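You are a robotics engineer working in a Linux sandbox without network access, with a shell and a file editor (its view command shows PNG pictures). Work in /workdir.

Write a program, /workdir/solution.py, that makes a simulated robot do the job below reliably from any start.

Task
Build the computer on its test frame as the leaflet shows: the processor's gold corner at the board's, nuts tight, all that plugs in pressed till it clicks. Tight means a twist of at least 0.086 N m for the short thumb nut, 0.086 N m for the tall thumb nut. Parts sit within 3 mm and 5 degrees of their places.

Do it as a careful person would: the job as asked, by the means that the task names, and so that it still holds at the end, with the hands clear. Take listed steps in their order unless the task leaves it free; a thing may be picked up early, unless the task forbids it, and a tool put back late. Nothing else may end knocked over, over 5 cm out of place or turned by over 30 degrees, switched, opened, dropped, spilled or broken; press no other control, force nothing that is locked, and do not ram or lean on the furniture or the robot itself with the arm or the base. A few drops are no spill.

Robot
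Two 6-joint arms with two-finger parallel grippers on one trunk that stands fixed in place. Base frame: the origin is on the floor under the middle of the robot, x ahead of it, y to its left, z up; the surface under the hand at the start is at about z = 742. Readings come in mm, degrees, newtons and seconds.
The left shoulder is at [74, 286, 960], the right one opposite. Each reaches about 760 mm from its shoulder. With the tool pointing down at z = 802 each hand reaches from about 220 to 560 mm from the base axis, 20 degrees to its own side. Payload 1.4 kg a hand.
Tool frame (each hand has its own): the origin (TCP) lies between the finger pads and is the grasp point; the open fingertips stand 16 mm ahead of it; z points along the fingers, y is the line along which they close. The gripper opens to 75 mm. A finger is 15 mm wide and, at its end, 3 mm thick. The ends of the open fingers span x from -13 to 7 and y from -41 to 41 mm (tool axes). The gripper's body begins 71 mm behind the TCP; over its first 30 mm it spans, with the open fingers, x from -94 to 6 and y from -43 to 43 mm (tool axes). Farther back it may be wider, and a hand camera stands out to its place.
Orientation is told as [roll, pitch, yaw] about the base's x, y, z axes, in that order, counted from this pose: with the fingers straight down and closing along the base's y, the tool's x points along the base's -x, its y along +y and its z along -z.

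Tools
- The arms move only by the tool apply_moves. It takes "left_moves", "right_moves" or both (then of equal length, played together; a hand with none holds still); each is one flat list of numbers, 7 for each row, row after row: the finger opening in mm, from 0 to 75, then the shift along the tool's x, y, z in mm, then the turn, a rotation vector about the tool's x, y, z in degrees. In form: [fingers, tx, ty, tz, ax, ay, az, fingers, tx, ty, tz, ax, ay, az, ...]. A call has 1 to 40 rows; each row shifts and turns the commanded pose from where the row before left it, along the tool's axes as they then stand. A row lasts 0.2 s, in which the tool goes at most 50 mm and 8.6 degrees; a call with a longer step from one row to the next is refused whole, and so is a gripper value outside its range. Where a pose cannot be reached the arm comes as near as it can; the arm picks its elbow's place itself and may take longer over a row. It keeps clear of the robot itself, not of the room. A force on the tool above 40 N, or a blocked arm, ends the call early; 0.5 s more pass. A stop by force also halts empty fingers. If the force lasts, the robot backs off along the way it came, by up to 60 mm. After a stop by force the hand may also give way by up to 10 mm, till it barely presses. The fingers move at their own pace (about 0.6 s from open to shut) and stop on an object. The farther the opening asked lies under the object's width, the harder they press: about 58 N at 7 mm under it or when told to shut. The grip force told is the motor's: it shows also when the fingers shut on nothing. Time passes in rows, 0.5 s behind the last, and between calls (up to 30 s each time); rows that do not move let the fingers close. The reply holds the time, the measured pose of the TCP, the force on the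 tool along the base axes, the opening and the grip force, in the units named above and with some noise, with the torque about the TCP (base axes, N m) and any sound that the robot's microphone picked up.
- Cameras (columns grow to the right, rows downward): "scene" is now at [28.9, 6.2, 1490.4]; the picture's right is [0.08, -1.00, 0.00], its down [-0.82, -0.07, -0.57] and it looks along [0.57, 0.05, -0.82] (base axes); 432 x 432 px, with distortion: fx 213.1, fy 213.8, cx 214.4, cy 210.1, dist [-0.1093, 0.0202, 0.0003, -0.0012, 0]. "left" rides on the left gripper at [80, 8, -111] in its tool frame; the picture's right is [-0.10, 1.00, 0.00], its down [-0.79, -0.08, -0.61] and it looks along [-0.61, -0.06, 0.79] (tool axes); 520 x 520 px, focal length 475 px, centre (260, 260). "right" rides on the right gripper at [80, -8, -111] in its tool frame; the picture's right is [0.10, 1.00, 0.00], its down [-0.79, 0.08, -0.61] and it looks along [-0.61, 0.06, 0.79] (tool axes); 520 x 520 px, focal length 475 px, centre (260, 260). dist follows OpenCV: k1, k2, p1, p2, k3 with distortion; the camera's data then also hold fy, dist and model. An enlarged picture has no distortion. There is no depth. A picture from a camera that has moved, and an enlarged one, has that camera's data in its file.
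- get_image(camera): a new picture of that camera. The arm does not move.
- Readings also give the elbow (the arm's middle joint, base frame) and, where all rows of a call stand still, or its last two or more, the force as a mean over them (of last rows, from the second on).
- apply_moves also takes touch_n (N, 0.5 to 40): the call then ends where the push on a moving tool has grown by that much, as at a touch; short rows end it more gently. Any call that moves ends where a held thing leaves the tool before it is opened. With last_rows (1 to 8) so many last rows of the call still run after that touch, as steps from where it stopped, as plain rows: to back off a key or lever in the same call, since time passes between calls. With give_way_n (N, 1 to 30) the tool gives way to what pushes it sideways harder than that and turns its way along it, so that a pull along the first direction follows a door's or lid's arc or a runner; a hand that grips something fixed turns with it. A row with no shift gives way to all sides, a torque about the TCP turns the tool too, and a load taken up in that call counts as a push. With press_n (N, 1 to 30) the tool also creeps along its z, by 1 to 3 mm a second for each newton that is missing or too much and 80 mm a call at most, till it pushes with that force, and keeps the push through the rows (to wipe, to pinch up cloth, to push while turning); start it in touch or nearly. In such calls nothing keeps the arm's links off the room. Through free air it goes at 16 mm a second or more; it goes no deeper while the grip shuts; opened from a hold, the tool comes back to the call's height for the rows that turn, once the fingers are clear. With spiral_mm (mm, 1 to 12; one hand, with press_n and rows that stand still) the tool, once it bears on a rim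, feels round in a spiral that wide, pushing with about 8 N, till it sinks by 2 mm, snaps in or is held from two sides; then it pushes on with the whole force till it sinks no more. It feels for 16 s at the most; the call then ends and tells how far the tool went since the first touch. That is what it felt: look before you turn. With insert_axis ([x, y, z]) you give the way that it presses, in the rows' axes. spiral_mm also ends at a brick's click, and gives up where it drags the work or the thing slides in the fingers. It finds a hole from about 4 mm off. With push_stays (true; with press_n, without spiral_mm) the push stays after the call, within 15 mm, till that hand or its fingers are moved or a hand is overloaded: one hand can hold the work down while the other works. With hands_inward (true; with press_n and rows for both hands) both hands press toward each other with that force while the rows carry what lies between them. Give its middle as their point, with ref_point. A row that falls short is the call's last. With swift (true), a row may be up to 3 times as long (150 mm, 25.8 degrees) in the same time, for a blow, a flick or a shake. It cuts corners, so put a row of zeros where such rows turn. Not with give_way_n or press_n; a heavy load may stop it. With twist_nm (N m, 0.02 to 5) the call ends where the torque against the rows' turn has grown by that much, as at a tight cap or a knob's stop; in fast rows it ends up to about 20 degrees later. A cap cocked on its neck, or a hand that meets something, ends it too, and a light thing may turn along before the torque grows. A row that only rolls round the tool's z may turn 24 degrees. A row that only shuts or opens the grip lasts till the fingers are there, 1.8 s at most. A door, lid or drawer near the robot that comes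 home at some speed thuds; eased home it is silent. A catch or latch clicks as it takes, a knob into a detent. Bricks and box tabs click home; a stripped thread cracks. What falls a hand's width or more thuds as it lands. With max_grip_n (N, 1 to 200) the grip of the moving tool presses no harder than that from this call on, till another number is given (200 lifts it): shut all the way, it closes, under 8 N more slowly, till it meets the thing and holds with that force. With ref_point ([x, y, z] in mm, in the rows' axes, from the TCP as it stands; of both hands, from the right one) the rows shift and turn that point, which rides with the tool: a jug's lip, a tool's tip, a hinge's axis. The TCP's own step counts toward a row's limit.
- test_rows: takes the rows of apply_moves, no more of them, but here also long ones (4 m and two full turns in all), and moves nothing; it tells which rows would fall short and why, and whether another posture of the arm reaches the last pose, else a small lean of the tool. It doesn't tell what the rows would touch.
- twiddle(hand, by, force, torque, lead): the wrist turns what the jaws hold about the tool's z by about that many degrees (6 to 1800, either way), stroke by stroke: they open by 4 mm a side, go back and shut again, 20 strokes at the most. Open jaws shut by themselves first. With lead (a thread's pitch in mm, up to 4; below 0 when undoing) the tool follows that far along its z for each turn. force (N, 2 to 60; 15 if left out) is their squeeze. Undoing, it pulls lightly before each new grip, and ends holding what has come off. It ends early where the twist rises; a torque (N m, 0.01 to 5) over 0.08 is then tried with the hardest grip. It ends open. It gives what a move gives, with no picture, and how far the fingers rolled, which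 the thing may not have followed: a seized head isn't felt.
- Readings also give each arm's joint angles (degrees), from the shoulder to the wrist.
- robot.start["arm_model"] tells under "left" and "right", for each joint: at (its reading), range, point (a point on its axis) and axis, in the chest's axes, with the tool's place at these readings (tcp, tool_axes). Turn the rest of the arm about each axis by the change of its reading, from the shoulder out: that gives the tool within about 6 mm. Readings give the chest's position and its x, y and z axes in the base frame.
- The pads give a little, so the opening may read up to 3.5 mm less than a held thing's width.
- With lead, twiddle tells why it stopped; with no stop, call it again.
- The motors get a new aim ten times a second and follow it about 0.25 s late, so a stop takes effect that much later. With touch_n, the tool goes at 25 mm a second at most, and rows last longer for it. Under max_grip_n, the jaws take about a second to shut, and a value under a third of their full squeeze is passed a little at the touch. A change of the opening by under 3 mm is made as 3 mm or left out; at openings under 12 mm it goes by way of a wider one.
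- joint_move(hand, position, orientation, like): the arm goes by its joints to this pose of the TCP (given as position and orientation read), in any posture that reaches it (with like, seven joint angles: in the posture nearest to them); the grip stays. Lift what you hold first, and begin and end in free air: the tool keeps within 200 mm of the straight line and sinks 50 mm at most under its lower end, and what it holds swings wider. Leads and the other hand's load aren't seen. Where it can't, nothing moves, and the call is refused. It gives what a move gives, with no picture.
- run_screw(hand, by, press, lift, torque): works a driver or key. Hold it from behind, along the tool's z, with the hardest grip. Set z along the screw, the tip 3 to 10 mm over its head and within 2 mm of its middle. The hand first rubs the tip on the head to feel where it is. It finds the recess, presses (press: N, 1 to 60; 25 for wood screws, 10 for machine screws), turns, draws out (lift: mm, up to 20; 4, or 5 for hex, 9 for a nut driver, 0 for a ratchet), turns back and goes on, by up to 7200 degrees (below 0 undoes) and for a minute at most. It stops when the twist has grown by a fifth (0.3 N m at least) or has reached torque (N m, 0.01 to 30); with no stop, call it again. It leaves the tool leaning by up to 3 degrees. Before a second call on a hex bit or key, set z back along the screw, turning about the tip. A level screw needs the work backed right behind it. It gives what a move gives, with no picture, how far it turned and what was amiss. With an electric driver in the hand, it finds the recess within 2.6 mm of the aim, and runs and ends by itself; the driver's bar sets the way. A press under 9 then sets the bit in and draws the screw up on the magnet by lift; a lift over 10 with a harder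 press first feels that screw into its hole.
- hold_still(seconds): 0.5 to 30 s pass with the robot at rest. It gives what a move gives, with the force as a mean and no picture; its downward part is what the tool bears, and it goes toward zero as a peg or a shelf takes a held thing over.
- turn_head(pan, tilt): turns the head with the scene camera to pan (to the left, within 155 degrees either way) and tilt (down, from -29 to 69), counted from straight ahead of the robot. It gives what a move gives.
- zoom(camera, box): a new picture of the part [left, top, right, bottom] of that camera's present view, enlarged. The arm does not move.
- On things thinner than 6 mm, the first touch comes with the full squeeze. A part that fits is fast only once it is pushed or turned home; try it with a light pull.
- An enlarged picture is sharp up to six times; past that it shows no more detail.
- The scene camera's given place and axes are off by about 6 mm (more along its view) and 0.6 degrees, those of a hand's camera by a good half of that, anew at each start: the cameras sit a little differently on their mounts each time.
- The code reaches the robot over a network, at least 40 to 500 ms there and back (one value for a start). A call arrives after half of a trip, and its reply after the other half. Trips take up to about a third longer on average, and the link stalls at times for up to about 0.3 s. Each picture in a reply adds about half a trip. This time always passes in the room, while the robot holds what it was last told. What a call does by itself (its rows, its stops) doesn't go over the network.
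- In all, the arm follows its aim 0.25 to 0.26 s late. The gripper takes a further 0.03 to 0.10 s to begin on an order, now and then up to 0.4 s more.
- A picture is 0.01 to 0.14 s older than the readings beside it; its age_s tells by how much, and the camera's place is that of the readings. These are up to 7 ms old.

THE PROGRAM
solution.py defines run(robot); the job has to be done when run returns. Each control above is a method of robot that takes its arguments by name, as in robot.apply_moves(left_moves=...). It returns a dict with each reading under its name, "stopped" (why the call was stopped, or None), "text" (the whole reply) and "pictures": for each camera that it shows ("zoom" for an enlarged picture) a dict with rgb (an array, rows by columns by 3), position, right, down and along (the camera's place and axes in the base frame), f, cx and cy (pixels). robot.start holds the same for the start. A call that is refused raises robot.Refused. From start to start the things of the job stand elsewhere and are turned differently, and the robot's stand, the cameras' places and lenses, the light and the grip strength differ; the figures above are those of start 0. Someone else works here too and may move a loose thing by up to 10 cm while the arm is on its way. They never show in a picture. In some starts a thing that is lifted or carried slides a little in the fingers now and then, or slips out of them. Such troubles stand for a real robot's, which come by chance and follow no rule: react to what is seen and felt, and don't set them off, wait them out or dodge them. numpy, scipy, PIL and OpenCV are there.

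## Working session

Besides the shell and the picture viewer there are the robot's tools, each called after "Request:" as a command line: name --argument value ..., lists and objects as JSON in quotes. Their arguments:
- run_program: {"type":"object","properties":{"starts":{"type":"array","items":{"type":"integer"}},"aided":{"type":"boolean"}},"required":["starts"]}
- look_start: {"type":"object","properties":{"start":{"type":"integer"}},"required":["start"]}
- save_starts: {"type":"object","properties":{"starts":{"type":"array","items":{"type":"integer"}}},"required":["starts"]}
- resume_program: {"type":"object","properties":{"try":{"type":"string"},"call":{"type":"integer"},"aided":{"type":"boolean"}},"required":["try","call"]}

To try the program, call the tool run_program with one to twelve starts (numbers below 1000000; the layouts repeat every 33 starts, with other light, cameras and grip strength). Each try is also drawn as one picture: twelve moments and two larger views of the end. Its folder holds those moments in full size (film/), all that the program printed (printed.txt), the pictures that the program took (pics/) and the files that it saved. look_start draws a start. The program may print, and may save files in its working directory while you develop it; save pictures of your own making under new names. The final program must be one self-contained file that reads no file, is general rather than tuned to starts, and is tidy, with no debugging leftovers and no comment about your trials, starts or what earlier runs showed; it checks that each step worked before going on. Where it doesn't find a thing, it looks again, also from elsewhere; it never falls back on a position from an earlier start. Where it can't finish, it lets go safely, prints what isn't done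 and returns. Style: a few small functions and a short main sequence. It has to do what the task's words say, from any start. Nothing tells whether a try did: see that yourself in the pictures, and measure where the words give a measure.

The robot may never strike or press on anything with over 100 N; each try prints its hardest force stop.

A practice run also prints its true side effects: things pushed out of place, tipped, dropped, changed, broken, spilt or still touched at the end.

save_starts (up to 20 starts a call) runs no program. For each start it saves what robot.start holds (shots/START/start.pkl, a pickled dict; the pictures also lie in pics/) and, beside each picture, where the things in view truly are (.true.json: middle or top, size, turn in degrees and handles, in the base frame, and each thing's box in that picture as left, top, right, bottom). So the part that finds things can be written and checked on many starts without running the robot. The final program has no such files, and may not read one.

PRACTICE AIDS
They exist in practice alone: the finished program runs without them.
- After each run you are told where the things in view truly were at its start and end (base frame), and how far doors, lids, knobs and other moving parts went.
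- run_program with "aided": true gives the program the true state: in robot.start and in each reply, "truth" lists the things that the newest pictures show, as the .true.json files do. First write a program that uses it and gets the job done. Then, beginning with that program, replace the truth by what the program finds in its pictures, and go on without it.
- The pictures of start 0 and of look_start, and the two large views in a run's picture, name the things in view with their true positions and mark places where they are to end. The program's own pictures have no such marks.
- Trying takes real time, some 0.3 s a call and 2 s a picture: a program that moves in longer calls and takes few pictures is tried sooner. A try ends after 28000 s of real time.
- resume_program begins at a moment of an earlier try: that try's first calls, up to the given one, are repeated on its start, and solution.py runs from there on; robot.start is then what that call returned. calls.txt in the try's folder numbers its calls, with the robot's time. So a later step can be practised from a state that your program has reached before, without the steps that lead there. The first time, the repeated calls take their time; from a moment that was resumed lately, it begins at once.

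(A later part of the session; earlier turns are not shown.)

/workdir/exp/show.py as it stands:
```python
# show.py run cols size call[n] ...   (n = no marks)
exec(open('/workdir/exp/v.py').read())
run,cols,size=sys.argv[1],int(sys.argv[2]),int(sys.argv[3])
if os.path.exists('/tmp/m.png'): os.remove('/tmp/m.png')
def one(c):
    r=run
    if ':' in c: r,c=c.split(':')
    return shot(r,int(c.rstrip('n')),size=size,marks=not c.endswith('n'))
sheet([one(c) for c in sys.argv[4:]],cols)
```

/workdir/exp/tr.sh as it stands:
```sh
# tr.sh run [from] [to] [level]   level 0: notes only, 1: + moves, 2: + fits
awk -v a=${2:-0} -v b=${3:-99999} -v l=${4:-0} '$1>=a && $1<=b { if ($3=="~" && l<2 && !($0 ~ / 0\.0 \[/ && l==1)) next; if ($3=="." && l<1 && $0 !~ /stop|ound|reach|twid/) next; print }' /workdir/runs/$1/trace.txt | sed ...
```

```bash
cd /workdir && cat exp/pk.py; W=140 bash exp/tr.sh 025_start2 1084 1200 2 | grep -v " \. " | head -150
```

```text
# pk.py run [steps..]: for each insert, estimated offsets (before peck / after) and true offsets from the seat
exec(open('/workdir/exp/v.py').read())
import re
run=sys.argv[1]; S=seen(run); T=S['truth']; want=[int(a) for a in sys.argv[2:]]
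def tpose(name,call):
    ts=[(abs(c-call),t) for c,t in T[name]]; t=min(ts,key=lambda x:x[0])[1]; return t
step=None; out=[]
for l in open(f'/workdir/runs/{run}/trace.txt'):
    w=l.split()
    if len(w)<3: continue
    if w[2]=='STEP':
        step=min(int(w[3]),19); kind,onb,seat=STEPS[step]
        if not want or step in want: out.append(f'\n{step} {kind.name[:8]}:')
    if step is None or want and step not in want: continue
    if w[2] in('off','seated'):
        c=int(w[0]); v=np.array(re.search(r'\[(.*?)\]',l).group(1).split(),float)
        nm={'coin cell':'clock cell'}.get(kind.name,kind.name); ts=[t for cc,t in T.get(nm,[]) if c-2<=cc<=c]
        if onb or step in(1,2):
            b=tpose('main board',c); P=shift(*b['centre'])@turn(z=b['yaw'])@shift(*-BOARD.middle); G=P@(seat if onb else inv(BOARD_SEAT)@seat)
        else:
            b=tpose('main board',c+400 if step==0 else c); P=shift(*b['centre'])@turn(z=b['yaw'])@shift(*-BOARD.middle)@inv(BOARD_SEAT); G=P@seat
        e=min(((np.array(t['centre'])-apply(G,kind.middle))@P[:3,:3] for t in ts),key=norm,default=None)
        f=lambda v:','.join('%.1f'%x for x in v[:3])
        out.append(f"{'S' if w[2]=='seated' else ''}{c}({f(v)}|{f(e) if e is not None else ''})")
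    if w[2]=='pecked': out.append('*')
    if 'snap' in l: out.append('SNAP')
print(' '.join(out))
1084 t2202 ~ 1084 frame 0.66 [-0.9 0.1 0.6 0.1 0.2 0.2] 0.2s
1084 t2202 ~ 1084 power supply 0.68 [-0.1 0.1 0.2 0 0 0] 0.1s
1084 t2202 seated [-0.7 1.4 0.5 0.1 0.8 -0.1]
1084 t2202 STEP 15 solid state drive
1084 t2202 STATE 15
1084 t2202 way [('right', (70), array([4.2, 0 , 75.7]), 15)] 1.27 [344.3 102.6 749.3]
1085 t2211  l n24 p[150.7 519.6 1001.3] F[0.7 -0.3 -0.9] g75.1
1086 t2218  r n29 p[524.1 -198.2 898.2] F[-0.8 0.2 -1.5] g75.1
1087 t2218 ~ 1087 frame 0.38 [0 0.9 0.4 0.1 0 -0] 0.7s
1087 t2218 ~ 1087 main board 0.35 [0.1 -0.1 0.1 0 0 -0] 0.4s
1087 t2218 ~ 1087 left tray 0.56 [2.1 -0.2 0.1 0 -0.1 -0.3] 0.0s
1087 t2218 ~ 1087 right tray 0.46 [0.4 -0.1 0.1 0 0 0.1] 0.1s
1088 t2218 ~ 1088 solid state drive 0.54 [0.5 -0.1 -1.1 -0.9 -0.2 -0] 0.1s
1089 t2221  r n3 p[521.8 -196.4 868.8] F[4.1 0.3 0.1] g75.1
1090 t2221 ~ 1090 solid state drive 0.51 [-0.3 1.6 0.5 -0.1 -0.1 0.1] 0.1s
1091 t2223  r n1 p[521.6 -194.6 866.3] F[-2.4 -0.8 0.2] g75.1
1092 t2224  r n3 p[520.1 -193.7 822.7] F[-11.1 -2.3 0.8] g75.1
1093 t2224 ~ 1093 solid state drive 0.27 [-0.5 0.7 0.3 0 0.1 -0] 0.3s
1094 t2226  r n1 p[522.5 -194.9 822.5] F[-4.6 -1.1 -0.4] g75.1
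1094 t2226 grasp off [0.1 0.3 -0.6 0.3 0.1 -0.1]
1095 t2227  r n1 p[522.9 -194.8 823.1] F[-0.4 0 0.8] g69.0
1096 t2229  r n4 p[522.6 -195 866.8] F[-5.3 -0.3 -1.9] g69.0
1097 t2233  r n18 p[341.7 97.6 869] F[2.5 2.3 0.9] g69.0
1098 t2233 ~ 1098 frame 0.58 [-2 1.3 1.2 0.3 0.1 0.1] 0.1s
1098 t2233 ~ 1098 left tray 0.49 [0 -0.2 0.1 0 0 0] 0.1s
1098 t2233 watcher 5.05 [-162.5 312.1 302.3]
1099 t2241  l n30 p[219.5 307.7 1023.8] F[-0.4 -0.4 0.7] g75.1
1100 t2241 ~ 1100 frame 0.3 [-1.2 0.1 -3.2 0.1 0.2 -0] 0.6s
1100 t2241 ~ 1100 main board 0.29 [0.1 -0.1 -0.4 0 0.1 -0] 0.4s
1100 t2241 ~ 1100 right tray 0.55 [-1.4 0.1 0.9 -0.1 0.1 -0.3] 0.1s
1101 t2241 ~ 1101 frame 0.3 [0.1 -0.2 -0.2 0 0.1 -0] 0.8s
1101 t2241 ~ 1101 solid state drive 0.52 [-1.1 1.7 1.4 2.6 0.3 -0.3] 0.1s
1102 t2241 ~ 1102 frame 0.54 [0 -0.1 0.1 0 0 -0] 0.1s
1102 t2241 ~ 1102 solid state drive 0.0 [0 0 0 0 0 0] 0.0s
1102 t2241 off [-1 1.1 43.2 0.6 -1.9 -0.6]
1103 t2246  r n1 p[343.8 99.9 856.8] F[-3.8 -6.9 -1.3] g69.0
1104 t2246 ~ 1104 frame 0.27 [0.1 -0.1 -0.1 0 0 -0] 1.1s
1104 t2246 ~ 1104 solid state drive 0.53 [0 -0.1 0.2 0.2 0.2 -0.1] 0.1s
1105 t2246 ~ 1105 frame 0.59 [-0.3 0 0.2 0 0 0] 0.1s
1105 t2246 ~ 1105 solid state drive 0.0 [0 0 0 0 0 0] 0.0s
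1105 t2246 off [0 -0.3 32.8 -0.2 -0.5 -0.2]
1106 t2248  r n1 p[346.5 100.5 855.3] F[4.8 8.9 0.2] g69.0
1107 t2250  r n1 p[343.8 100.1 851.5] F[2.4 3.1 0.7] g69.0
1108 t2252  r n6 p[343.7 99.2 849.8] F[-0.7 0.8 4.1] g69.0
1108 t2252 pecked [-1.2 0.3 25.6 0 -0.1 -0] [0 0]
1109 t2252 ~ 1109 frame 0.27 [0.2 0.1 -0.2 0 0 0] 1.0s
1109 t2252 ~ 1109 solid state drive 0.58 [-0.2 0.4 0.1 0.5 0.1 -0.1] 0.0s
1110 t2252 ~ 1110 frame 0.47 [-0.2 -0.6 -0.2 0 0 -0] 0.1s
1110 t2252 ~ 1110 solid state drive 0.0 [0 0 0 0 0 0] 0.0s
1110 t2252 off [-0.7 0.9 25.8 0.2 -0.4 -0.1]
1111 t2255  r n4 p[343.3 98.1 848.6] F[0.8 1.4 15.7] g69.0
1111 t2255 pressed 6 [0.2 0.1 -1.3] [0.8 1.4 15.7]
1112 t2256  r n4 p[342.9 98 847.5] F[5.7 3.4 18.7] g69.0
1112 t2256 pressed 11 [-1 0.1 -2.4] [5.7 3.4 18.7]
1113 t2258  r n4 p[342.7 97.6 846.5] F[1 0.4 22.5] g69.0
1113 t2258 pressed 16 [-1.4 -0.6 -3.4] [1 0.4 22.5]
1114 t2260  r n4 p[341.3 96.3 843.9] F[0.9 -0.9 25.9] g69.0
1114 t2260 pressed 21 [-3.2 -2.5 -6] [0.9 -0.9 25.9]
1115 t2261  r n4 p[340.5 94.8 839.1] F[2.1 -1.2 29.8] g69.0
1115 t2261 pressed 26 [-4.5 -4.5 -10.9] [2.1 -1.2 29.8]
1116 t2263  r n4 p[340.2 95 837.9] F[3.1 1.3 35.5] g69.0
1116 t2263 pressed 31 [-5 -4.4 -12.1] [3.1 1.3 35.5]
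1117 t2264  r n4 p[343.1 98.1 849.6] F[-0.9 -1.5 3.7] g69.0
1118 t2264 ~ 1118 frame 0.27 [0.2 0.1 -0.1 0 0 0] 0.9s
1118 t2264 ~ 1118 solid state drive 0.61 [-0.9 1.4 2 -0.1 0.8 -0.9] 0.1s
1119 t2264 ~ 1119 frame 0.43 [-1 0.7 0.5 0.1 0 0] 0.2s
1119 t2264 ~ 1119 solid state drive 0.0 [0 0 0 0 0 0] 0.1s
1119 t2264 off [-0.3 1.9 26.9 1.3 -1.5 -1.6]
1120 t2268  r n6 p[342.4 97.8 849.9] F[4.9 5.6 5.4] g69.0
1120 t2268 pecked [-2.8 2.2 27 0.3 0.3 -0.2] [0.6 -0.4]
1121 t2268 ~ 1121 frame 0.29 [0.2 0 -0.1 0 0 0] 0.9s
1121 t2268 ~ 1121 solid state drive 0.6 [-0.6 0.3 -0.7 0.5 0.1 0.1] 0.0s
1122 t2268 ~ 1122 frame 0.43 [0.2 -0.7 -0.5 0.1 -0.1 -0] 0.2s
1122 t2268 ~ 1122 solid state drive 0.0 [0 0 0 0 0 0] 0.1s
1122 t2268 off [-2.2 3.7 26.7 0.5 -0.1 -0]
1123 t2272  r n6 p[345.4 100.4 850.5] F[2.7 3.8 5.2] g69.0
1123 t2272 pecked [-0.1 -0.3 27.2 0.3 0 -0.1] [1.3 -1.8]
1124 t2272 ~ 1124 frame 0.29 [0.1 0.1 -0.1 0 0 0] 0.9s
1124 t2272 ~ 1124 solid state drive 0.61 [-0.7 0 -0.6 0.1 0.1 -0] 0.0s
1125 t2272 ~ 1125 frame 0.49 [0.5 -0.7 -0.3 0 0 -0.1] 0.1s
1125 t2272 ~ 1125 solid state drive 0.0 [0 0 0 0 0 0] 0.1s
1125 t2272 off [-0.1 0.6 26.7 0.3 -0.2 -0.1]
1126 t2275  r n1 p[347.5 101.4 857.2] F[6 9.4 0.5] g69.0
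1127 t2275 ~ 1127 frame 0.3 [0 0 -0.1 0 0 0] 1.2s
1127 t2275 ~ 1127 solid state drive 0.65 [-0.5 0.2 -0.7 0 0.1 -0] 0.1s
1128 t2275 ~ 1128 frame 0.6 [-0.1 0 0.1 0 0 -0.1] 0.1s
1128 t2275 ~ 1128 solid state drive 0.0 [0 0 0 0 0 0] 0.1s
1128 t2275 off [1.1 -1.6 32.7 0 -0.1 -0.2]
1129 t2278  r n1 p[346.9 101.4 851.5] F[1.8 2.4 0.7] g69.0
1130 t2280  r n6 p[347.7 101.8 849.4] F[-6.8 -9.1 3.5] g69.0
1130 t2280 pecked [1.7 -2.4 25.7 0 -0.1 -0] [1.4 -2.5]
1131 t2280 ~ 1131 frame 0.3 [0.1 0 0 0 0 0] 0.9s
1131 t2280 ~ 1131 solid state drive 0.64 [0.5 -0.4 0.9 0 -0.1 -0] 0.0s
1132 t2280 ~ 1132 frame 0.61 [0 -0.1 0 0 0 -0] 0.1s
1132 t2280 ~ 1132 solid state drive 0.0 [0 0 0 0 0 -0] 0.1s
1132 t2280 off [1.3 -2.8 27.3 0 -0.1 -0.1]
1133 t2284  r n6 p[346 102 849.9] F[-6.5 -10.6 2.7] g69.0
1133 t2284 pecked [1.3 -1.1 26.7 -0.2 0 0] [1.2 -0.8]
1134 t2284 ~ 1134 frame 0.29 [0 0 -0.1 0 0 0] 0.9s
1134 t2284 ~ 1134 solid state drive 0.65 [0.8 0 1 -0.1 0 -0.1] 0.0s
1135 t2284 ~ 1135 frame 0.55 [-0.7 0.7 0.2 0 0 0.1] 0.1s
1135 t2284 ~ 1135 solid state drive 0.0 [0 0 0 0 0 0] 0.1s
1135 t2284 off [0.9 -2.4 27.6 -0.2 0 -0.1]
1136 t2288  r n6 p[344.8 100.8 850.2] F[3.2 2.8 6.9] g69.0
1136 t2288 pecked [0.1 -0.2 27.5 0 -0.2 0.1] [0.1 0.2]
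1137 t2288 ~ 1137 frame 0.29 [0.1 0 -0.1 0 0 -0] 0.9s
1137 t2288 ~ 1137 solid state drive 0.63 [0.2 -0.1 0.2 -0.2 0 -0.1] 0.0s
1138 t2288 ~ 1138 frame 0.49 [-0.5 0.4 0.1 0.1 0 0] 0.1s
1138 t2288 ~ 1138 solid state drive 0.0 [0 0 0 0 0 0] 0.1s
1138 t2288 off [-0.7 -0.8 27.8 -0.1 0.1 -0]
1139 t2291  r n1 p[343.4 99 851.7] F[-6.6 -10.7 -1.4] g69.0
1140 t2291 ~ 1140 frame 0.29 [0.1 -0.1 0 0 0 -0] 0.9s
1140 t2291 ~ 1140 solid state drive 0.64 [0.1 0.5 -0.3 0 0 -0] 0.0s
1141 t2291 ~ 1141 frame 0.46 [0.1 0.7 0.3 0.1 0 0] 0.1s
1141 t2291 ~ 1141 solid state drive 0.0 [0 0 0 0 0 0] 0.1s
1141 t2291 off [-2.1 0.8 29 0.3 0.4 -0.1]
1142 t2293  r n1 p[344.2 101.5 850.8] F[-4.9 -7.2 -1.9] g69.0
1143 t2296  r n6 p[344.3 102.3 849] F[-6.9 -10.1 2.7] g69.0
1143 t2296 pecked [1.3 0.7 26.4 0.3 0.1 0.1] [1.1 0.1]
1144 t2296 ~ 1144 frame 0.29 [0 -0.1 -0.1 0 0 -0] 1.0s
1144 t2296 ~ 1144 solid state drive 0.62 [0.1 -0.1 0.6 0 -0.1 0] 0.0s
1145 t2296 ~ 1145 frame 0.59 [0.1 -0.3 -0.2 0 0 0] 0.1s
1145 t2296 ~ 1145 solid state drive 0.0 [0 0 0 0 0 -0] 0.1s
1145 t2296 off [1.4 0.4 27.8 0.1 0.1 0.1]
1146 t2299  r n6 p[344.1 101.7 849.7] F[-5.7 -9.4 1.9] g69.0
1146 t2299 pecked [1 0.3 27.5 -0.2 -0.1 0] [0.3 0.8]
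1147 t2299 ~ 1147 frame 0.29 [0 0 -0.1 0 0 -0] 1.0s
1147 t2299 ~ 1147 solid state drive 0.63 [-0.1 0.2 -0.1 0.1 0 0] 0.1s
1148 t2299 ~ 1148 frame 0.58 [-0.1 0 -0.1 0 0 0] 0.1s
1148 t2299 ~ 1148 solid state drive 0.0 [0 0 0 0 0 -0] 0.1s
1148 t2299 off [1.4 0.7 27.7 -0.2 -0.3 -0]
1149 t2303  r n6 p[345.3 101.2 850.1] F[1.8 4.8 4.9] g69.0
1149 t2303 pecked [1.2 -0.5 27.6 0.1 -0.4 0.1] [-0.8 -0.4]
1150 t2303 ~ 1150 frame 0.29 [0.1 0 -0.1 0 0 0] 0.9s
1150 t2303 ~ 1150 solid state drive 0.6 [-1.2 0.1 -1 0.2 0.3 -0.1] 0.0s
1151 t2303 ~ 1151 frame 0.56 [0.7 -0.8 -0.3 0 0 -0.1] 0.1s
1151 t2303 ~ 1151 solid state drive 0.0 [0 0 0 0 0 0] 0.1s
1151 t2303 off [1.6 1.7 27.1 0.4 -0.6 0.1]
1151 t2303 TROUBLE the solid state drive did not go into its seat
1152 t2306  l n1 p[216.9 306.7 1025.9] F[0.6 0.3 0.9] g75.1
1153 t2307  r n3 p[345.3 102.5 887.3] F[-2.9 -2.3 -2.7] g69.0
1153 t2307 way [('right', (70.0), array([1.5, 0.8, 75]), 12)] 0.89 [344.6 102 749.4]
1154 t2314  l n30 p[152.3 519.7 999.9] F[-0.6 -1.9 -1.5] g75.1
1155 t2317  r n7 p[344.6 100.1 870.3] F[0.5 1.2 0.6] g69.0
1156 t2317 ~ 1156 frame 0.56 [-1 0.9 0.9 0 0 0.1] 0.1s
1156 t2317 ~ 1156 left tray 0.49 [0.2 -0.6 -0.9 -0.2 0 0] 0.1s
1156 t2317 watcher 6.31 [-162.5 312.1 302.3]
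1157 t2324  l n30 p[218.4 307.7 1029.6] F[0 1.8 1] g75.1
1158 t2324 ~ 1158 frame 0.33 [-1.8 -0.4 -2.5 0.1 0.2 -0.1] 0.5s
1158 t2324 ~ 1158 main board 0.33 [0.1 0 -0.3 0 0 -0] 0.4s
```

```bash
cd /workdir && python exp/pk.py 025_start2 15 16 | cut -c1-2600; python exp/show.py 025_start2 3 420 1109 1110 1134 1135 1150 1151
```

```text
15 solid st: 1102(-1.0,1.1,43.2|-4.0,-0.3,44.1) 1105(-0.0,-0.3,32.8|-1.9,-1.1,34.1) * 1110(-0.7,0.9,25.8|-2.0,-0.1,27.1) 1119(-0.3,1.9,26.9|-3.9,-1.3,27.1) * 1122(-2.2,3.7,26.7|-4.2,1.6,28.1) * 1125(-0.1,0.6,26.7|-1.9,-1.1,28.1) 1128(1.1,-1.6,32.7|-0.6,-3.0,33.1) * 1132(1.3,-2.8,27.3|-0.5,-4.0,28.1) * 1135(0.9,-2.4,27.6|-0.5,-4.0,28.1) * 1138(-0.7,-0.8,27.8|-2.7,-2.2,28.1) 1141(-2.1,0.8,29.0|-5.0,-0.5,28.1) * 1145(1.4,0.4,27.8|0.1,-0.9,28.1) * 1148(1.4,0.7,27.7|-0.9,-1.0,28.1) * 1151(1.6,1.7,27.1|-0.0,0.1,28.1) 1160(-1.5,0.0,45.8|-2.7,-2.2,46.1) 1163(0.1,1.9,31.7|-1.0,0.0,32.1) * 1168(1.5,0.8,27.1|-0.9,-1.0,28.1) * 1171(0.0,0.3,27.6|-1.8,-2.1,28.1) * 1174(-0.7,-0.8,28.0|-2.7,-2.2,28.1) 1177(-1.3,1.4,29.1|-4.9,-1.5,28.1) * 1180(-2.4,0.4,28.3|-4.7,-2.5,28.1) * 1183(-1.4,-0.1,28.6|-3.7,-2.3,28.1) * 1186(3.3,-1.2,28.5|0.4,-2.8,28.1) 1189(0.7,-0.6,29.6|-1.8,-2.1,29.1) * 1192(-0.6,1.4,28.2|-2.9,-1.2,28.1) * 1195(-0.6,1.0,27.8|-2.9,-1.2,28.1) * 1198(-0.3,-0.9,28.5|-2.6,-3.2,28.1) 1207(2.5,0.2,50.0|0.2,-1.8,50.1) 1210(-1.9,0.6,28.5|-3.7,-2.3,28.1) * 1213(1.5,0.5,27.7|-1.8,-2.1,28.1) * 1216(-1.2,-1.3,28.8|-3.6,-3.3,28.1) * 1219(-0.7,0.8,28.7|-3.9,-1.3,28.1) 1222(-0.7,1.0,31.9|-2.9,-1.2,31.1) * 1226(0.4,-0.4,28.8|-1.6,-3.1,28.1) * 1229(1.4,0.0,28.7|-1.8,-2.1,28.1) * 1232(-1.4,0.6,28.6|-3.9,-1.3,28.1) 1235(-1.2,-0.1,29.0|-3.7,-2.3,28.1) * 1238(-0.3,-0.2,28.5|-3.7,-2.3,28.1) * 1241(1.0,-2.5,29.2|-2.4,-5.2,28.1) * 1244(0.2,-0.5,28.7|-2.6,-3.2,28.1) 1271(-8.6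,-3.0,35.3|-10.3,-6.2,35.1) 1274(-2.2,-2.0,31.8|-4.5,-4.4,31.1) * 1280(-0.3,-1.5,29.2|-3.5,-4.3,28.1) * 1283(1.4,1.5,29.0|-1.9,-1.1,28.1) * 1286(-1.1,2.3,28.7|-4.0,-0.3,28.1) 1289(-0.0,-0.1,33.5|-2.7,-2.2,33.1) * 1293(-0.1,-0.1,28.3|-2.6,-3.2,28.1) * 1296(-0.2,-0.5,28.3|-2.6,-3.2,28.1) * 1299(0.3,-1.3,28.1|-2.5,-4.2,28.1) 1302(-0.4,-0.1,32.2|-3.5,-4.3,31.1) * 1306(-0.9,-0.1,28.9|-3.7,-2.3,28.1) * 1309(1.4,-0.9,28.5|-1.6,-3.1,28.1) * 1312(0.6,-0.5,28.7|-1.6,-3.1,28.1) 1321(-3.1,2.5,41.8|-5.0,-0.5,41.1) 1324(-0.4,-0.1,30.0|-2.7,-2.2,30.1) * 1327(-0.3,0.4,28.6|-2.7,-2.2,28.1) * 1330(-0.6,0.2,28.5|-2.7,-2.2,28.1) * 1333(-0.1,0.7,28.2|-2.7,-2.2,28.1) 1336(0.6,0.3,29.5|-2.6,-3.2,28.1) * 1339(-0.1,-0.9,29.4|-2.6,-3.2,28.1) * 1342(0.4,-0.9,29.5|-2.6,-3.2,28.1) * 1345(0.8,-0.4,29.2|-2.7,-2.2,28.1) 1348(1.3,-0.7,29.4|-1.8,-2.1,28.1) * 1351(0.9,-0.3,28.5|-2.7,-2.2,28.1) * 1354(0.6,-1.2,28.9|-2.6,-3.2,28.1) * 1357(-2.6,2.5,29.2|-5.1,0.5,28.1) 
16 solid st: 1381(-2.6,2.7,46.5|-3.0,2.4,48.1) 1384(-1.2,-0.1,31.5|0.4,-1.2,33.1) * 1389(0.5,-1.0,24.7|2.4,-1.0,27.1) 1398(0.5,-0.1,25.1|0.4,-1.2,27.1) * 1401(-1.8,-1.3,25.5|-0.6,-1.4,27.1) * 1404(-0.8,1.1,26.4|0.3,-0.3,27.1) 1407(-0.2,0.2,31.3|1.3,-0.1,32.1) * 1412(-0.9,0.5,26.0|1.3,-0.1,27.1) 1421(-1.2,0.9,25.0|-1.6,-1.5,26.1) * 1424(1.1,1.6,25.6|2.2,1.0,27.1) * 1427(0.3,2.5,25.2|1.0,1.9,27.1) 1430(1.3,-3.3,30.0|2.8,-4.0,31.1) * 1433(0.7,-1.0,25.2|1.5,-2.1,27.1) 1442(0.8,-0.7,25.2|0.5,-2.2,27.1) * 1445(-3.0,1.4,13.7|-0.8,0.6,15.1) SNAP 1446(-2.8,0.7,0.1|-0.7,-0.4,2.1)
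```

View /tmp/m.png

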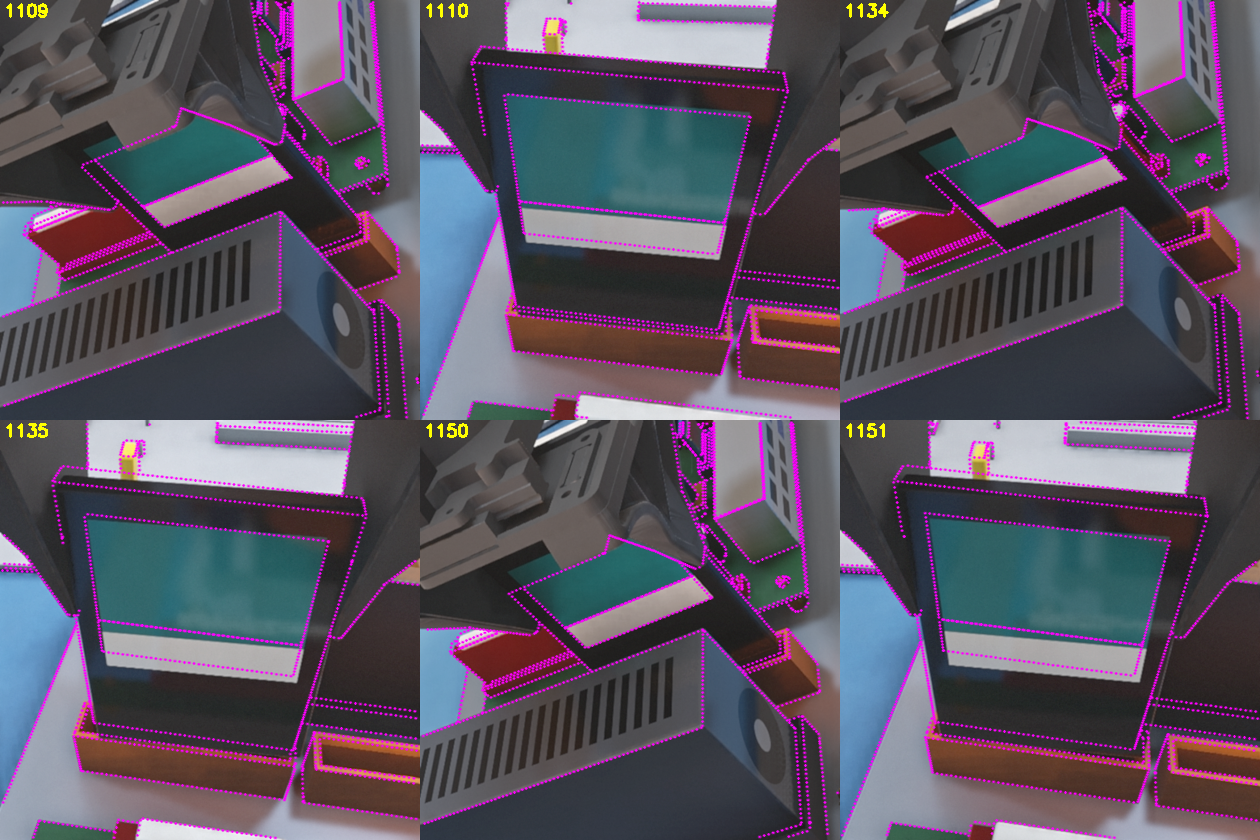

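```bash
cd /workdir && for a in "025_start18 4 7 15 18" "025_start14 16" "025_start2 18"; do python exp/pk.py $a | cut -c1-900; done; for a in "025_start18 365 395" "025_start18 598 625" "025_start18 1220 1245" "025_start14 1250 1275" "025_start2 1525 1550"; do echo == $a; W=100 bash exp/tr.sh $a 2 | grep "~\|watcher" | awk '{$2="";$3="";$4="";print}' | head -18 | paste - - ; done
```

```text
4 beeper: 368(-5.4,0.2,19.5|) 371(-0.4,0.3,11.4|) * 375(1.9,0.5,6.1|) * 378(0.6,1.0,6.2|) * 381(0.3,1.5,6.3|) 384(-2.1,-1.0,7.1|) * 387(-1.8,-1.9,5.6|) * 390(-1.5,-0.7,5.8|) * 393(-0.1,-0.3,5.9|) 401(-0.2,0.3,6.0|) 404(-4.4,-1.1,6.8|) * 408(0.8,1.3,6.1|) * 411(1.2,0.6,6.0|) * 414(0.6,0.3,6.3|) 423(0.1,-3.9,23.2|) 426(-0.6,0.0,9.1|) * 429(1.1,1.3,6.1|) * 432(0.4,2.3,6.1|) * 435(-0.5,1.9,6.3|) 438(1.4,2.2,7.7|) * 443(-0.8,-1.1,6.1|) * 446(-0.3,-1.0,6.2|) * 449(-1.5,-2.4,6.3|) 452(-2.7,-2.2,7.4|) * 456(3.1,-0.2,6.1|) * 459(-0.9,1.1,6.2|) * 462(0.3,0.8,6.0|) 510(-3.5,-1.7,19.5|) 513(-0.7,0.0,9.3|) * 516(1.7,1.2,6.2|) * 519(1.4,1.3,6.2|) * 522(0.1,-0.5,1.7|) SNAP 524(1.7,-2.4,-2.1|) 
7 memory m: 605(2.7,1.5,27.9|0.9,2.6,24.0) 608(-0.4,2.5,10.6|-1.0,3.6,7.0) * 613(0.3,1.2,8.1|-1.1,2.6,5.0) * 616(0.8,0.8,8.2|-0.1,1.6,4.0) * 619(0.0,1.0,8.6|-1.1,1.6,5.0) 622(-0.0,-1.6,10.0|-1.1,0.6,5.0) * 625(1.3,-2.3,5.0|-0.1,-0.4,1.0) * 628(1.4,-1.6,4.8|-0.1,-0.4,1.0) * 631(0.9,-1.8,4.9|-0.1,-0.4,1.0) 634(-11.8,2.9,11.1|-5.1,2.7,8.0) * 640(-8.8,2.2,2.2|-3.1,1.7,0.0) * 643(-8.2,2.1,1.4|-3.1,1.7,-1.0) * 646(-8.5,1.4,2.0|-3.1,0.7,0.0) 655(9.7,-2.2,24.5|8.9,-0.6,21.0) 658(1.6,4.1,4.9|0.9,3.6,6.0) * 662(0.5,-0.2,-0.2|-0.1,-0.4,1.0) SNAP 666(2.8,-0.4,-4.4|-0.1,-0.4,0.0) 
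15 solid st: 1072(2.0,3.3,45.9|2.8,-1.5,47.1) 1075(-0.4,-0.7,31.0|0.7,-5.5,32.1) * 1079(-2.0,1.2,24.4|-1.3,-3.4,26.1) * 1082(-1.0,-0.3,23.7|0.7,-4.5,26.1) 1086(-1.1,-1.2,20.6|0.8,-0.5,23.1) * 1089(0.0,-0.1,24.1|1.7,-4.5,26.1) 1093(-0.8,0.1,21.1|1.8,-0.5,23.1) 1096(1.9,-0.6,31.1|3.7,-5.6,33.1) * 1101(-0.7,0.4,24.1|1.7,-5.5,26.1) 1105(-1.5,0.6,20.7|0.8,-0.5,23.1) * 1108(-0.8,1.8,23.9|1.7,-4.5,26.1) * 1111(-0.9,0.9,23.8|1.6,-6.5,26.1) 1115(-1.5,0.8,19.1|0.8,-0.5,22.1) 1118(1.6,-3.3,30.4|4.5,-9.6,33.1) * 1121(0.5,-0.2,25.6|2.6,-7.5,28.1) 1125(-1.9,1.0,20.2|0.8,-0.5,23.1) * 1128(0.3,-0.5,25.5|2.6,-6.5,28.1) SNAP 1135(-2.8,2.8,-0.6|0.1,0.6,2.1) 
18 aerial: 1228(0.3,-2.2,28.7|1.0,-3.6,20.7) 1231(-0.7,0.2,14.4|-1.0,-1.5,7.7) * 1237(-0.7,-0.0,13.2|0.0,-1.5,7.7) * 1240(-0.8,0.2,13.2|0.0,-1.5,7.7) * 1243(-0.5,0.1,13.2|0.0,-1.5,7.7) 1246(-0.2,0.4,13.4|0.0,-1.5,6.7) * 1250(-1.1,0.4,8.0|0.0,-1.5,2.7) * 1253(-0.2,0.4,8.0|0.0,-1.5,2.7) * 1256(-0.4,0.5,8.1|0.0,-1.5,2.7) 1259(0.3,1.0,9.1|1.0,-1.6,2.7) * 1262(-0.6,0.3,7.6|0.0,-1.5,2.7) * 1265(-0.1,0.6,7.6|0.0,-1.5,2.7) * 1268(-0.9,0.4,7.1|1.0,-1.6,2.7) 1277(1.4,-1.0,24.0|1.0,-2.6,18.7) 1280(-0.3,0.1,9.4|0.0,-1.5,4.7) * 1283(-0.3,0.5,7.0|0.0,-1.5,2.7) * 1286(-0.8,0.2,6.9|0.0,-1.5,2.7) * 1289(-0.4,0.2,6.7|0.0,-1.5,2.7) 1292(-0.4,0.5,10.9|0.0,-1.5,6.7) * 1296(-1.4,0.6,5.6|0.0,-1.5,2.7) * 1299(-0.7,0.5,6.2|0.0,-1.5,2.7) SNAP 1301(1.2,-1.7,2.5|0.0,-1.5,1.7)

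16 solid st: 1254(-3.5,-8.0,43.7|-4.9,1.0,45.1) 1257(0.0,0.3,28.1|-0.8,7.6,29.1) * 1260(0.0,-1.9,25.3|0.5,5.8,27.1) * 1263(-1.8,-1.9,26.4|-1.7,6.5,27.1) * 1266(-0.6,-0.3,26.0|-1.1,9.6,27.1) 1270(-0.2,0.6,23.0|-0.3,3.6,24.1) 1273(1.9,0.0,31.5|1.2,7.9,32.1) * 1277(0.9,-0.7,26.3|1.2,7.9,27.1) * 1280(0.8,2.6,26.1|0.9,9.9,27.1) * 1283(0.0,-0.0,26.3|0.0,8.7,27.1) 1286(1.9,1.3,28.9|1.7,11.0,27.1) * 1289(-2.0,-0.0,26.6|-1.9,8.4,27.1) * 1292(0.5,0.1,26.3|-1.2,10.6,27.1) * 1295(-2.4,-1.5,26.7|-2.8,7.3,27.1) 1305(0.5,-0.6,45.5|0.2,7.7,46.1) 1308(3.2,1.2,29.4|2.2,8.0,29.1) * 1312(0.2,-3.5,26.6|-1.7,6.5,27.1) * 1315(-0.7,-1.5,26.5|-1.0,8.6,26.1) * 1318(0.4,-1.1,26.6|-0.1,9.7,26.1) 1321(0.4,1.1,31.3|0.6,11.8,27.1) * 1325(0.9,2.0,26.8|-0.4,11.7,26.1) * 1328(-3.5,-2.3,29.0|-4.8,7.0,28.1) * 1331(-2.7,-4.1,29.1|-3.6,6.2,28.1) 1334(1.4,-0.4,31.2|-0.1,9.7,28.1) * 1338(1.1,2.0,27.4|-0.1,9.7,26.1) * 1341(1.0,

18 aerial: 1530(-4.2,3.9,30.6|-0.4,3.4,24.8) 1533(-2.6,0.2,12.5|2.0,-0.3,6.8) * 1537(-1.8,-0.2,7.9|2.0,-0.3,2.8) * 1540(-1.4,-0.4,7.8|2.0,-0.3,2.8) * 1543(-1.3,-0.5,7.3|2.0,-0.3,2.8) 1546(-1.8,-0.2,9.6|3.0,-0.2,3.8) * 1550(-0.3,0.1,7.6|3.0,-0.2,2.8) * 1553(-0.5,0.4,7.6|3.0,-0.2,2.8) * 1556(-1.3,-0.1,7.4|3.0,-0.2,2.8) 1559(-1.1,0.0,11.0|3.0,-0.2,5.8) * 1564(-1.3,-0.0,7.4|3.0,-0.2,2.8) * 1567(-1.0,-0.1,7.0|3.0,-0.2,2.8) * 1570(-1.4,-0.3,7.1|3.0,-0.2,2.8) 1579(3.5,-1.3,25.3|4.4,-3.0,21.8) 1582(-0.3,-1.2,11.3|0.2,-1.5,7.8) * 1586(0.2,0.0,6.2|1.0,-0.4,2.8) SNAP 1589(-1.6,-0.9,3.7|1.0,-0.4,1.8)
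== 025_start18 365 395
366    frame 0.4 [-0.5 0.9 -0.9 -0.1 0.1 0] 0.5s	366    main board 0.44 [0 0.1 -0.2 0 0 -0] 0.1s
366    left tray 0.46 [-0.1 0.1 0 0 0.1 0] 0.0s	367    main board 0.42 [0 -0.2 0 0 0 -0.1] 0.1s
367    beeper 0.42 [-0.8 0 0 0 0.4 0] 0.1s	368    main board 0.42 [0 0.1 0 0 0 -0] 0.1s
368    beeper 0.6 [0.1 0 -0.1 0.1 -0.2 0] 0.0s	370    main board 0.39 [0.1 -0.1 -0.1 0 0 -0] 0.5s
370    beeper 0.45 [0.8 2.9 -0.2 0.5 0.3 -0] 0.1s	371    main board 0.4 [-0.3 -0.4 0.1 0 0 -0] 0.2s
371    beeper 0.64 [0 -0.1 0.4 -0.1 -0.1 0] 0.1s	374    main board 0.38 [-0.2 -2.4 0 -0.2 0 0] 0.6s
374    beeper 0.51 [-0.5 0.5 0.1 0.1 0 0] 0.1s	375    main board 0.4 [0.1 1 -0.4 0.1 0 0] 0.2s
375    beeper 0.65 [0 -0.1 -0.2 -0.1 0 -0] 0.0s	377    main board 0.38 [-0.1 -0.4 0 0 0 -0] 0.4s
377    beeper 0.45 [-0.5 0.2 0 0.1 0.2 0] 0.0s	378    main board 0.41 [0.1 0.5 0 0.1 0 0] 0.2s
== 025_start18 598 625
601    frame 0.46 [1.6 0.6 -0.9 0 -0.1 -0.1] 0.3s	601    main board 0.48 [0 0 0 0 0 -0] 0.1s
601    left tray 0.47 [0.1 0.2 0.6 0.1 -0.1 0.1] 0.0s	601    [6.6 316.4 202.8]
603    frame 0.45 [1.2 -0.5 0.1 -0.1 -0.2 -0] 0.1s	603    main board 0.49 [0 -0.2 -0.1 0 0 -0] 0.1s
603    left tray 0.62 [0.4 0.1 -0.2 0 0 -0.1] 0.0s	603    right tray 0.51 [4.7 -1.7 0.4 -0.1 0 0.4] 0.1s
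604    main board 0.48 [0 -0.1 0 0 0 -0] 0.2s	604    memory module 0.51 [7.6 -0.2 -5.1 -3 -3.2 -0.1] 0.3s
605    main board 0.41 [-0.5 0.2 -0.2 0 0 -0] 0.1s	605    memory module 0.63 [-0.7 -0.2 2.3 -0.2 0.2 -0.1] 0.1s
607    main board 0.0 [0 0 0 0 0 -0] 0.9s	607    memory module 0.5 [-0.6 0.4 0 -0.1 0 0] 0.0s
608    main board 0.43 [-0.2 -0.1 0.1 0 0 -0] 0.1s	608    memory module 0.53 [-0.1 0 0.1 0 0 0] 0.0s
612    main board 0.0 [0 0 0 0 0 -0] 0.7s	612    memory module 0.44 [0 0.2 0.3 0 -0.3 -0] 0.0s
== 025_start18 1220 1245
1224    frame 0.41 [0.9 0.7 -2.2 0.2 -0.4 -0.1] 0.4s	1224    left tray 0.58 [0.3 -0.5 0.2 0.1 0 -0.1] 0.1s
1224    [-152.5 277.3 202.8]	1226    frame 0.45 [0.4 -0.1 -1.3 0 -0.1 -0.1] 0.2s
1226    main board 0.48 [0.1 -0.1 -0.1 0 0 -0] 0.1s	1226    left tray 0.67 [0.4 -0.1 0.7 0.1 -0.1 -0] 0.0s
1226    right tray 0.49 [-2.3 -0.9 0.1 0 0 0.3] 0.1s	1227    frame 0.35 [0 -0.1 0 0 0 -0] 0.5s
1227    aerial 0.64 [-0.7 -0.7 -0.3 -0.1 0.2 0] 0.1s	1228    frame 0.0 [0 0 0 0 0 0] 0.1s
1228    aerial 0.46 [0.1 0 -0.2 -0.2 -0.1 0] 0.0s	1230    frame 0.33 [0.2 0 -0.1 0 0 0] 0.4s
1230    aerial 0.67 [-0.1 0 -0.2 0 0 0] 0.0s	1231    frame 0.29 [0.1 0.5 0.7 0 0 -0] 0.2s
1231    aerial 0.46 [0 0.1 -0.1 -0.1 0 0] 0.0s	1236    frame 0.33 [0.1 0 -0.1 0 0 0] 0.4s
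1236    aerial 0.67 [0.1 0.1 -0.1 0 0 0] 0.0s	1237    frame 0.36 [0 -0.4 -1.2 0 -0.1 -0] 0.1s
== 025_start14 1250 1275
1250    frame 0.47 [-2.2 0.1 1.1 0.2 -0.2 0] 0.2s	1250    left tray 0.61 [0 0 -0.7 -0.1 0.1 -0] 0.1s
1250    [-83 344.9 118.6]	1252    frame 0.31 [-0.9 -0.1 -0.6 0.1 0.1 -0] 0.7s
1252    main board 0.31 [0.1 0 -0.1 0 0 -0] 0.4s	1252    right tray 0.43 [0 -0.1 0.1 0 0 -0] 0.1s
1253    frame 0.0 [0 0 0 0 0 0] 0.9s	1253    solid state drive 0.49 [-2.2 2 -4.2 1.3 0.1 1] 0.2s
1254    frame 0.4 [0 -0.2 0.2 0 0 -0] 0.1s	1254    solid state drive 0.55 [-0.7 3.4 -2.6 0.3 0.2 -0.3] 0.1s
1256    frame 0.0 [0 0 0 0 0 -0] 0.8s	1256    solid state drive 0.45 [0.2 0.4 -0.2 0.1 0.1 -0.1] 0.0s
1257    frame 0.34 [0 0.3 0.2 0.1 -0.1 -0] 0.1s	1257    solid state drive 0.47 [0 0.4 -0.1 0.1 0 -0.1] 0.0s
1259    frame 0.0 [0 0 0 0 0 0] 0.8s	1259    solid state drive 0.52 [-0.6 0.5 0.6 0.2 0.1 -0.1] 0.0s
1260    frame 0.0 [0 0 0 0 0 -0] 0.1s	1260    solid state drive 0.48 [0.1 0.2 0 0 0 -0] 0.0s
== 025_start2 1525 1550
1526    frame 0.39 [-1.6 0.1 -2.4 0 0.2 0] 0.7s	1526    main board 0.39 [0 0 0 0 0 0] 0.5s
1526    [10.5 390.3 250.5]	1528    frame 0.35 [0.6 -0.6 0.6 -0.1 -0.1 -0] 0.6s
1528    main board 0.32 [0 0 0 0 0 -0] 0.4s	1528    right tray 0.5 [-1.2 0.3 0.3 -0.1 0 0.1] 0.1s
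1529    frame 0.32 [-0.1 -0.1 0.1 0 0.1 -0.1] 0.3s	1529    aerial 0.61 [-0.2 -0.3 -0.6 -0.1 0.2 0] 0.0s
1530    frame 0.3 [0.1 0.1 -0.1 0 0 -0.1] 0.1s	1530    aerial 0.38 [0.2 -0.1 0 -0.3 0 -0] 0.1s
1532    frame 0.27 [0 -0.1 0 0 0 -0] 0.3s	1532    aerial 0.55 [-0.9 -0.3 0 0 0 0] 0.0s
1533    frame 0.28 [0 -0.2 -0.3 0 0 -0.1] 0.1s	1533    aerial 0.38 [0.1 0.1 -0.1 0 0 0] 0.0s
1536    frame 0.29 [0.2 -0.2 0 0 0 -0] 0.3s	1536    aerial 0.62 [0.4 -0.4 -0.1 -0.1 -0.1 0] 0.0s
1537    frame 0.26 [0.1 0.1 0 0 0 -0] 0.1s	1537    aerial 0.43 [0 0.4 0 0.2 0 0] 0.0s
```

```bash
cd /workdir; ls; ls exp; wc -l src/*.py; ls exp/src_v* -d; ls tries 2>/dev/null | tail -20
```

```text
exp
mont.py
pics
runs
shots
solution.py
src
start0
base.py
build.py
cases.pkl
cases.py
dev.py
e1.py
e2.py
e3.py
e4.py
e5.py
e6.py
ed.py
fake.py
fing.pkl
fk.sh
lay0.pkl
lay1.pkl
lay10.pkl
lay11.pkl
lay12.pkl
lay13.pkl
lay14.pkl
lay15.pkl
lay16.pkl
lay17.pkl
lay18.pkl
lay19.pkl
lay2.pkl
lay3.pkl
lay4.pkl
lay5.pkl
lay6.pkl
lay7.pkl
lay8.pkl
lay9.pkl
ltray.pkl
mod1.py
mod2.py
ms.py
mv.py
new0.pkl
new1.pkl
new10.pkl
new11.pkl
new2.pkl
new3.pkl
new4.pkl
new5.pkl
new6.pkl
new7.pkl
new8.pkl
new9.pkl
off.py
par.sh
pk.py
poses.pkl
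probe_pts.pkl
r1.py
r2.py
r3.py
r4.py
r5.py
r6.py
rtray.pkl
scam.pkl
show.py
src_v1
src_v2
src_v3
sum.py
t_cand.py
t_fake.py
t_plan.py
t_spot.py
t_survey.py
t_survey.sh
te.py
tr.sh
tt.py
u.py
v.py
wt.py
   123 src/10_geom.py
    77 src/20_models.py
    85 src/25_parts.py
   203 src/30_vision.py
    56 src/40_kin.py
   200 src/50_world.py
   179 src/55_search.py
    67 src/57_room.py
   146 src/60_arm.py
   162 src/65_bench.py
    79 src/70_find.py
   252 src/75_plan.py
   302 src/80_skills.py
   149 src/85_fit.py
    73 src/90_main.py
  2153 total
exp/src_v1
exp/src_v2
exp/src_v3
```

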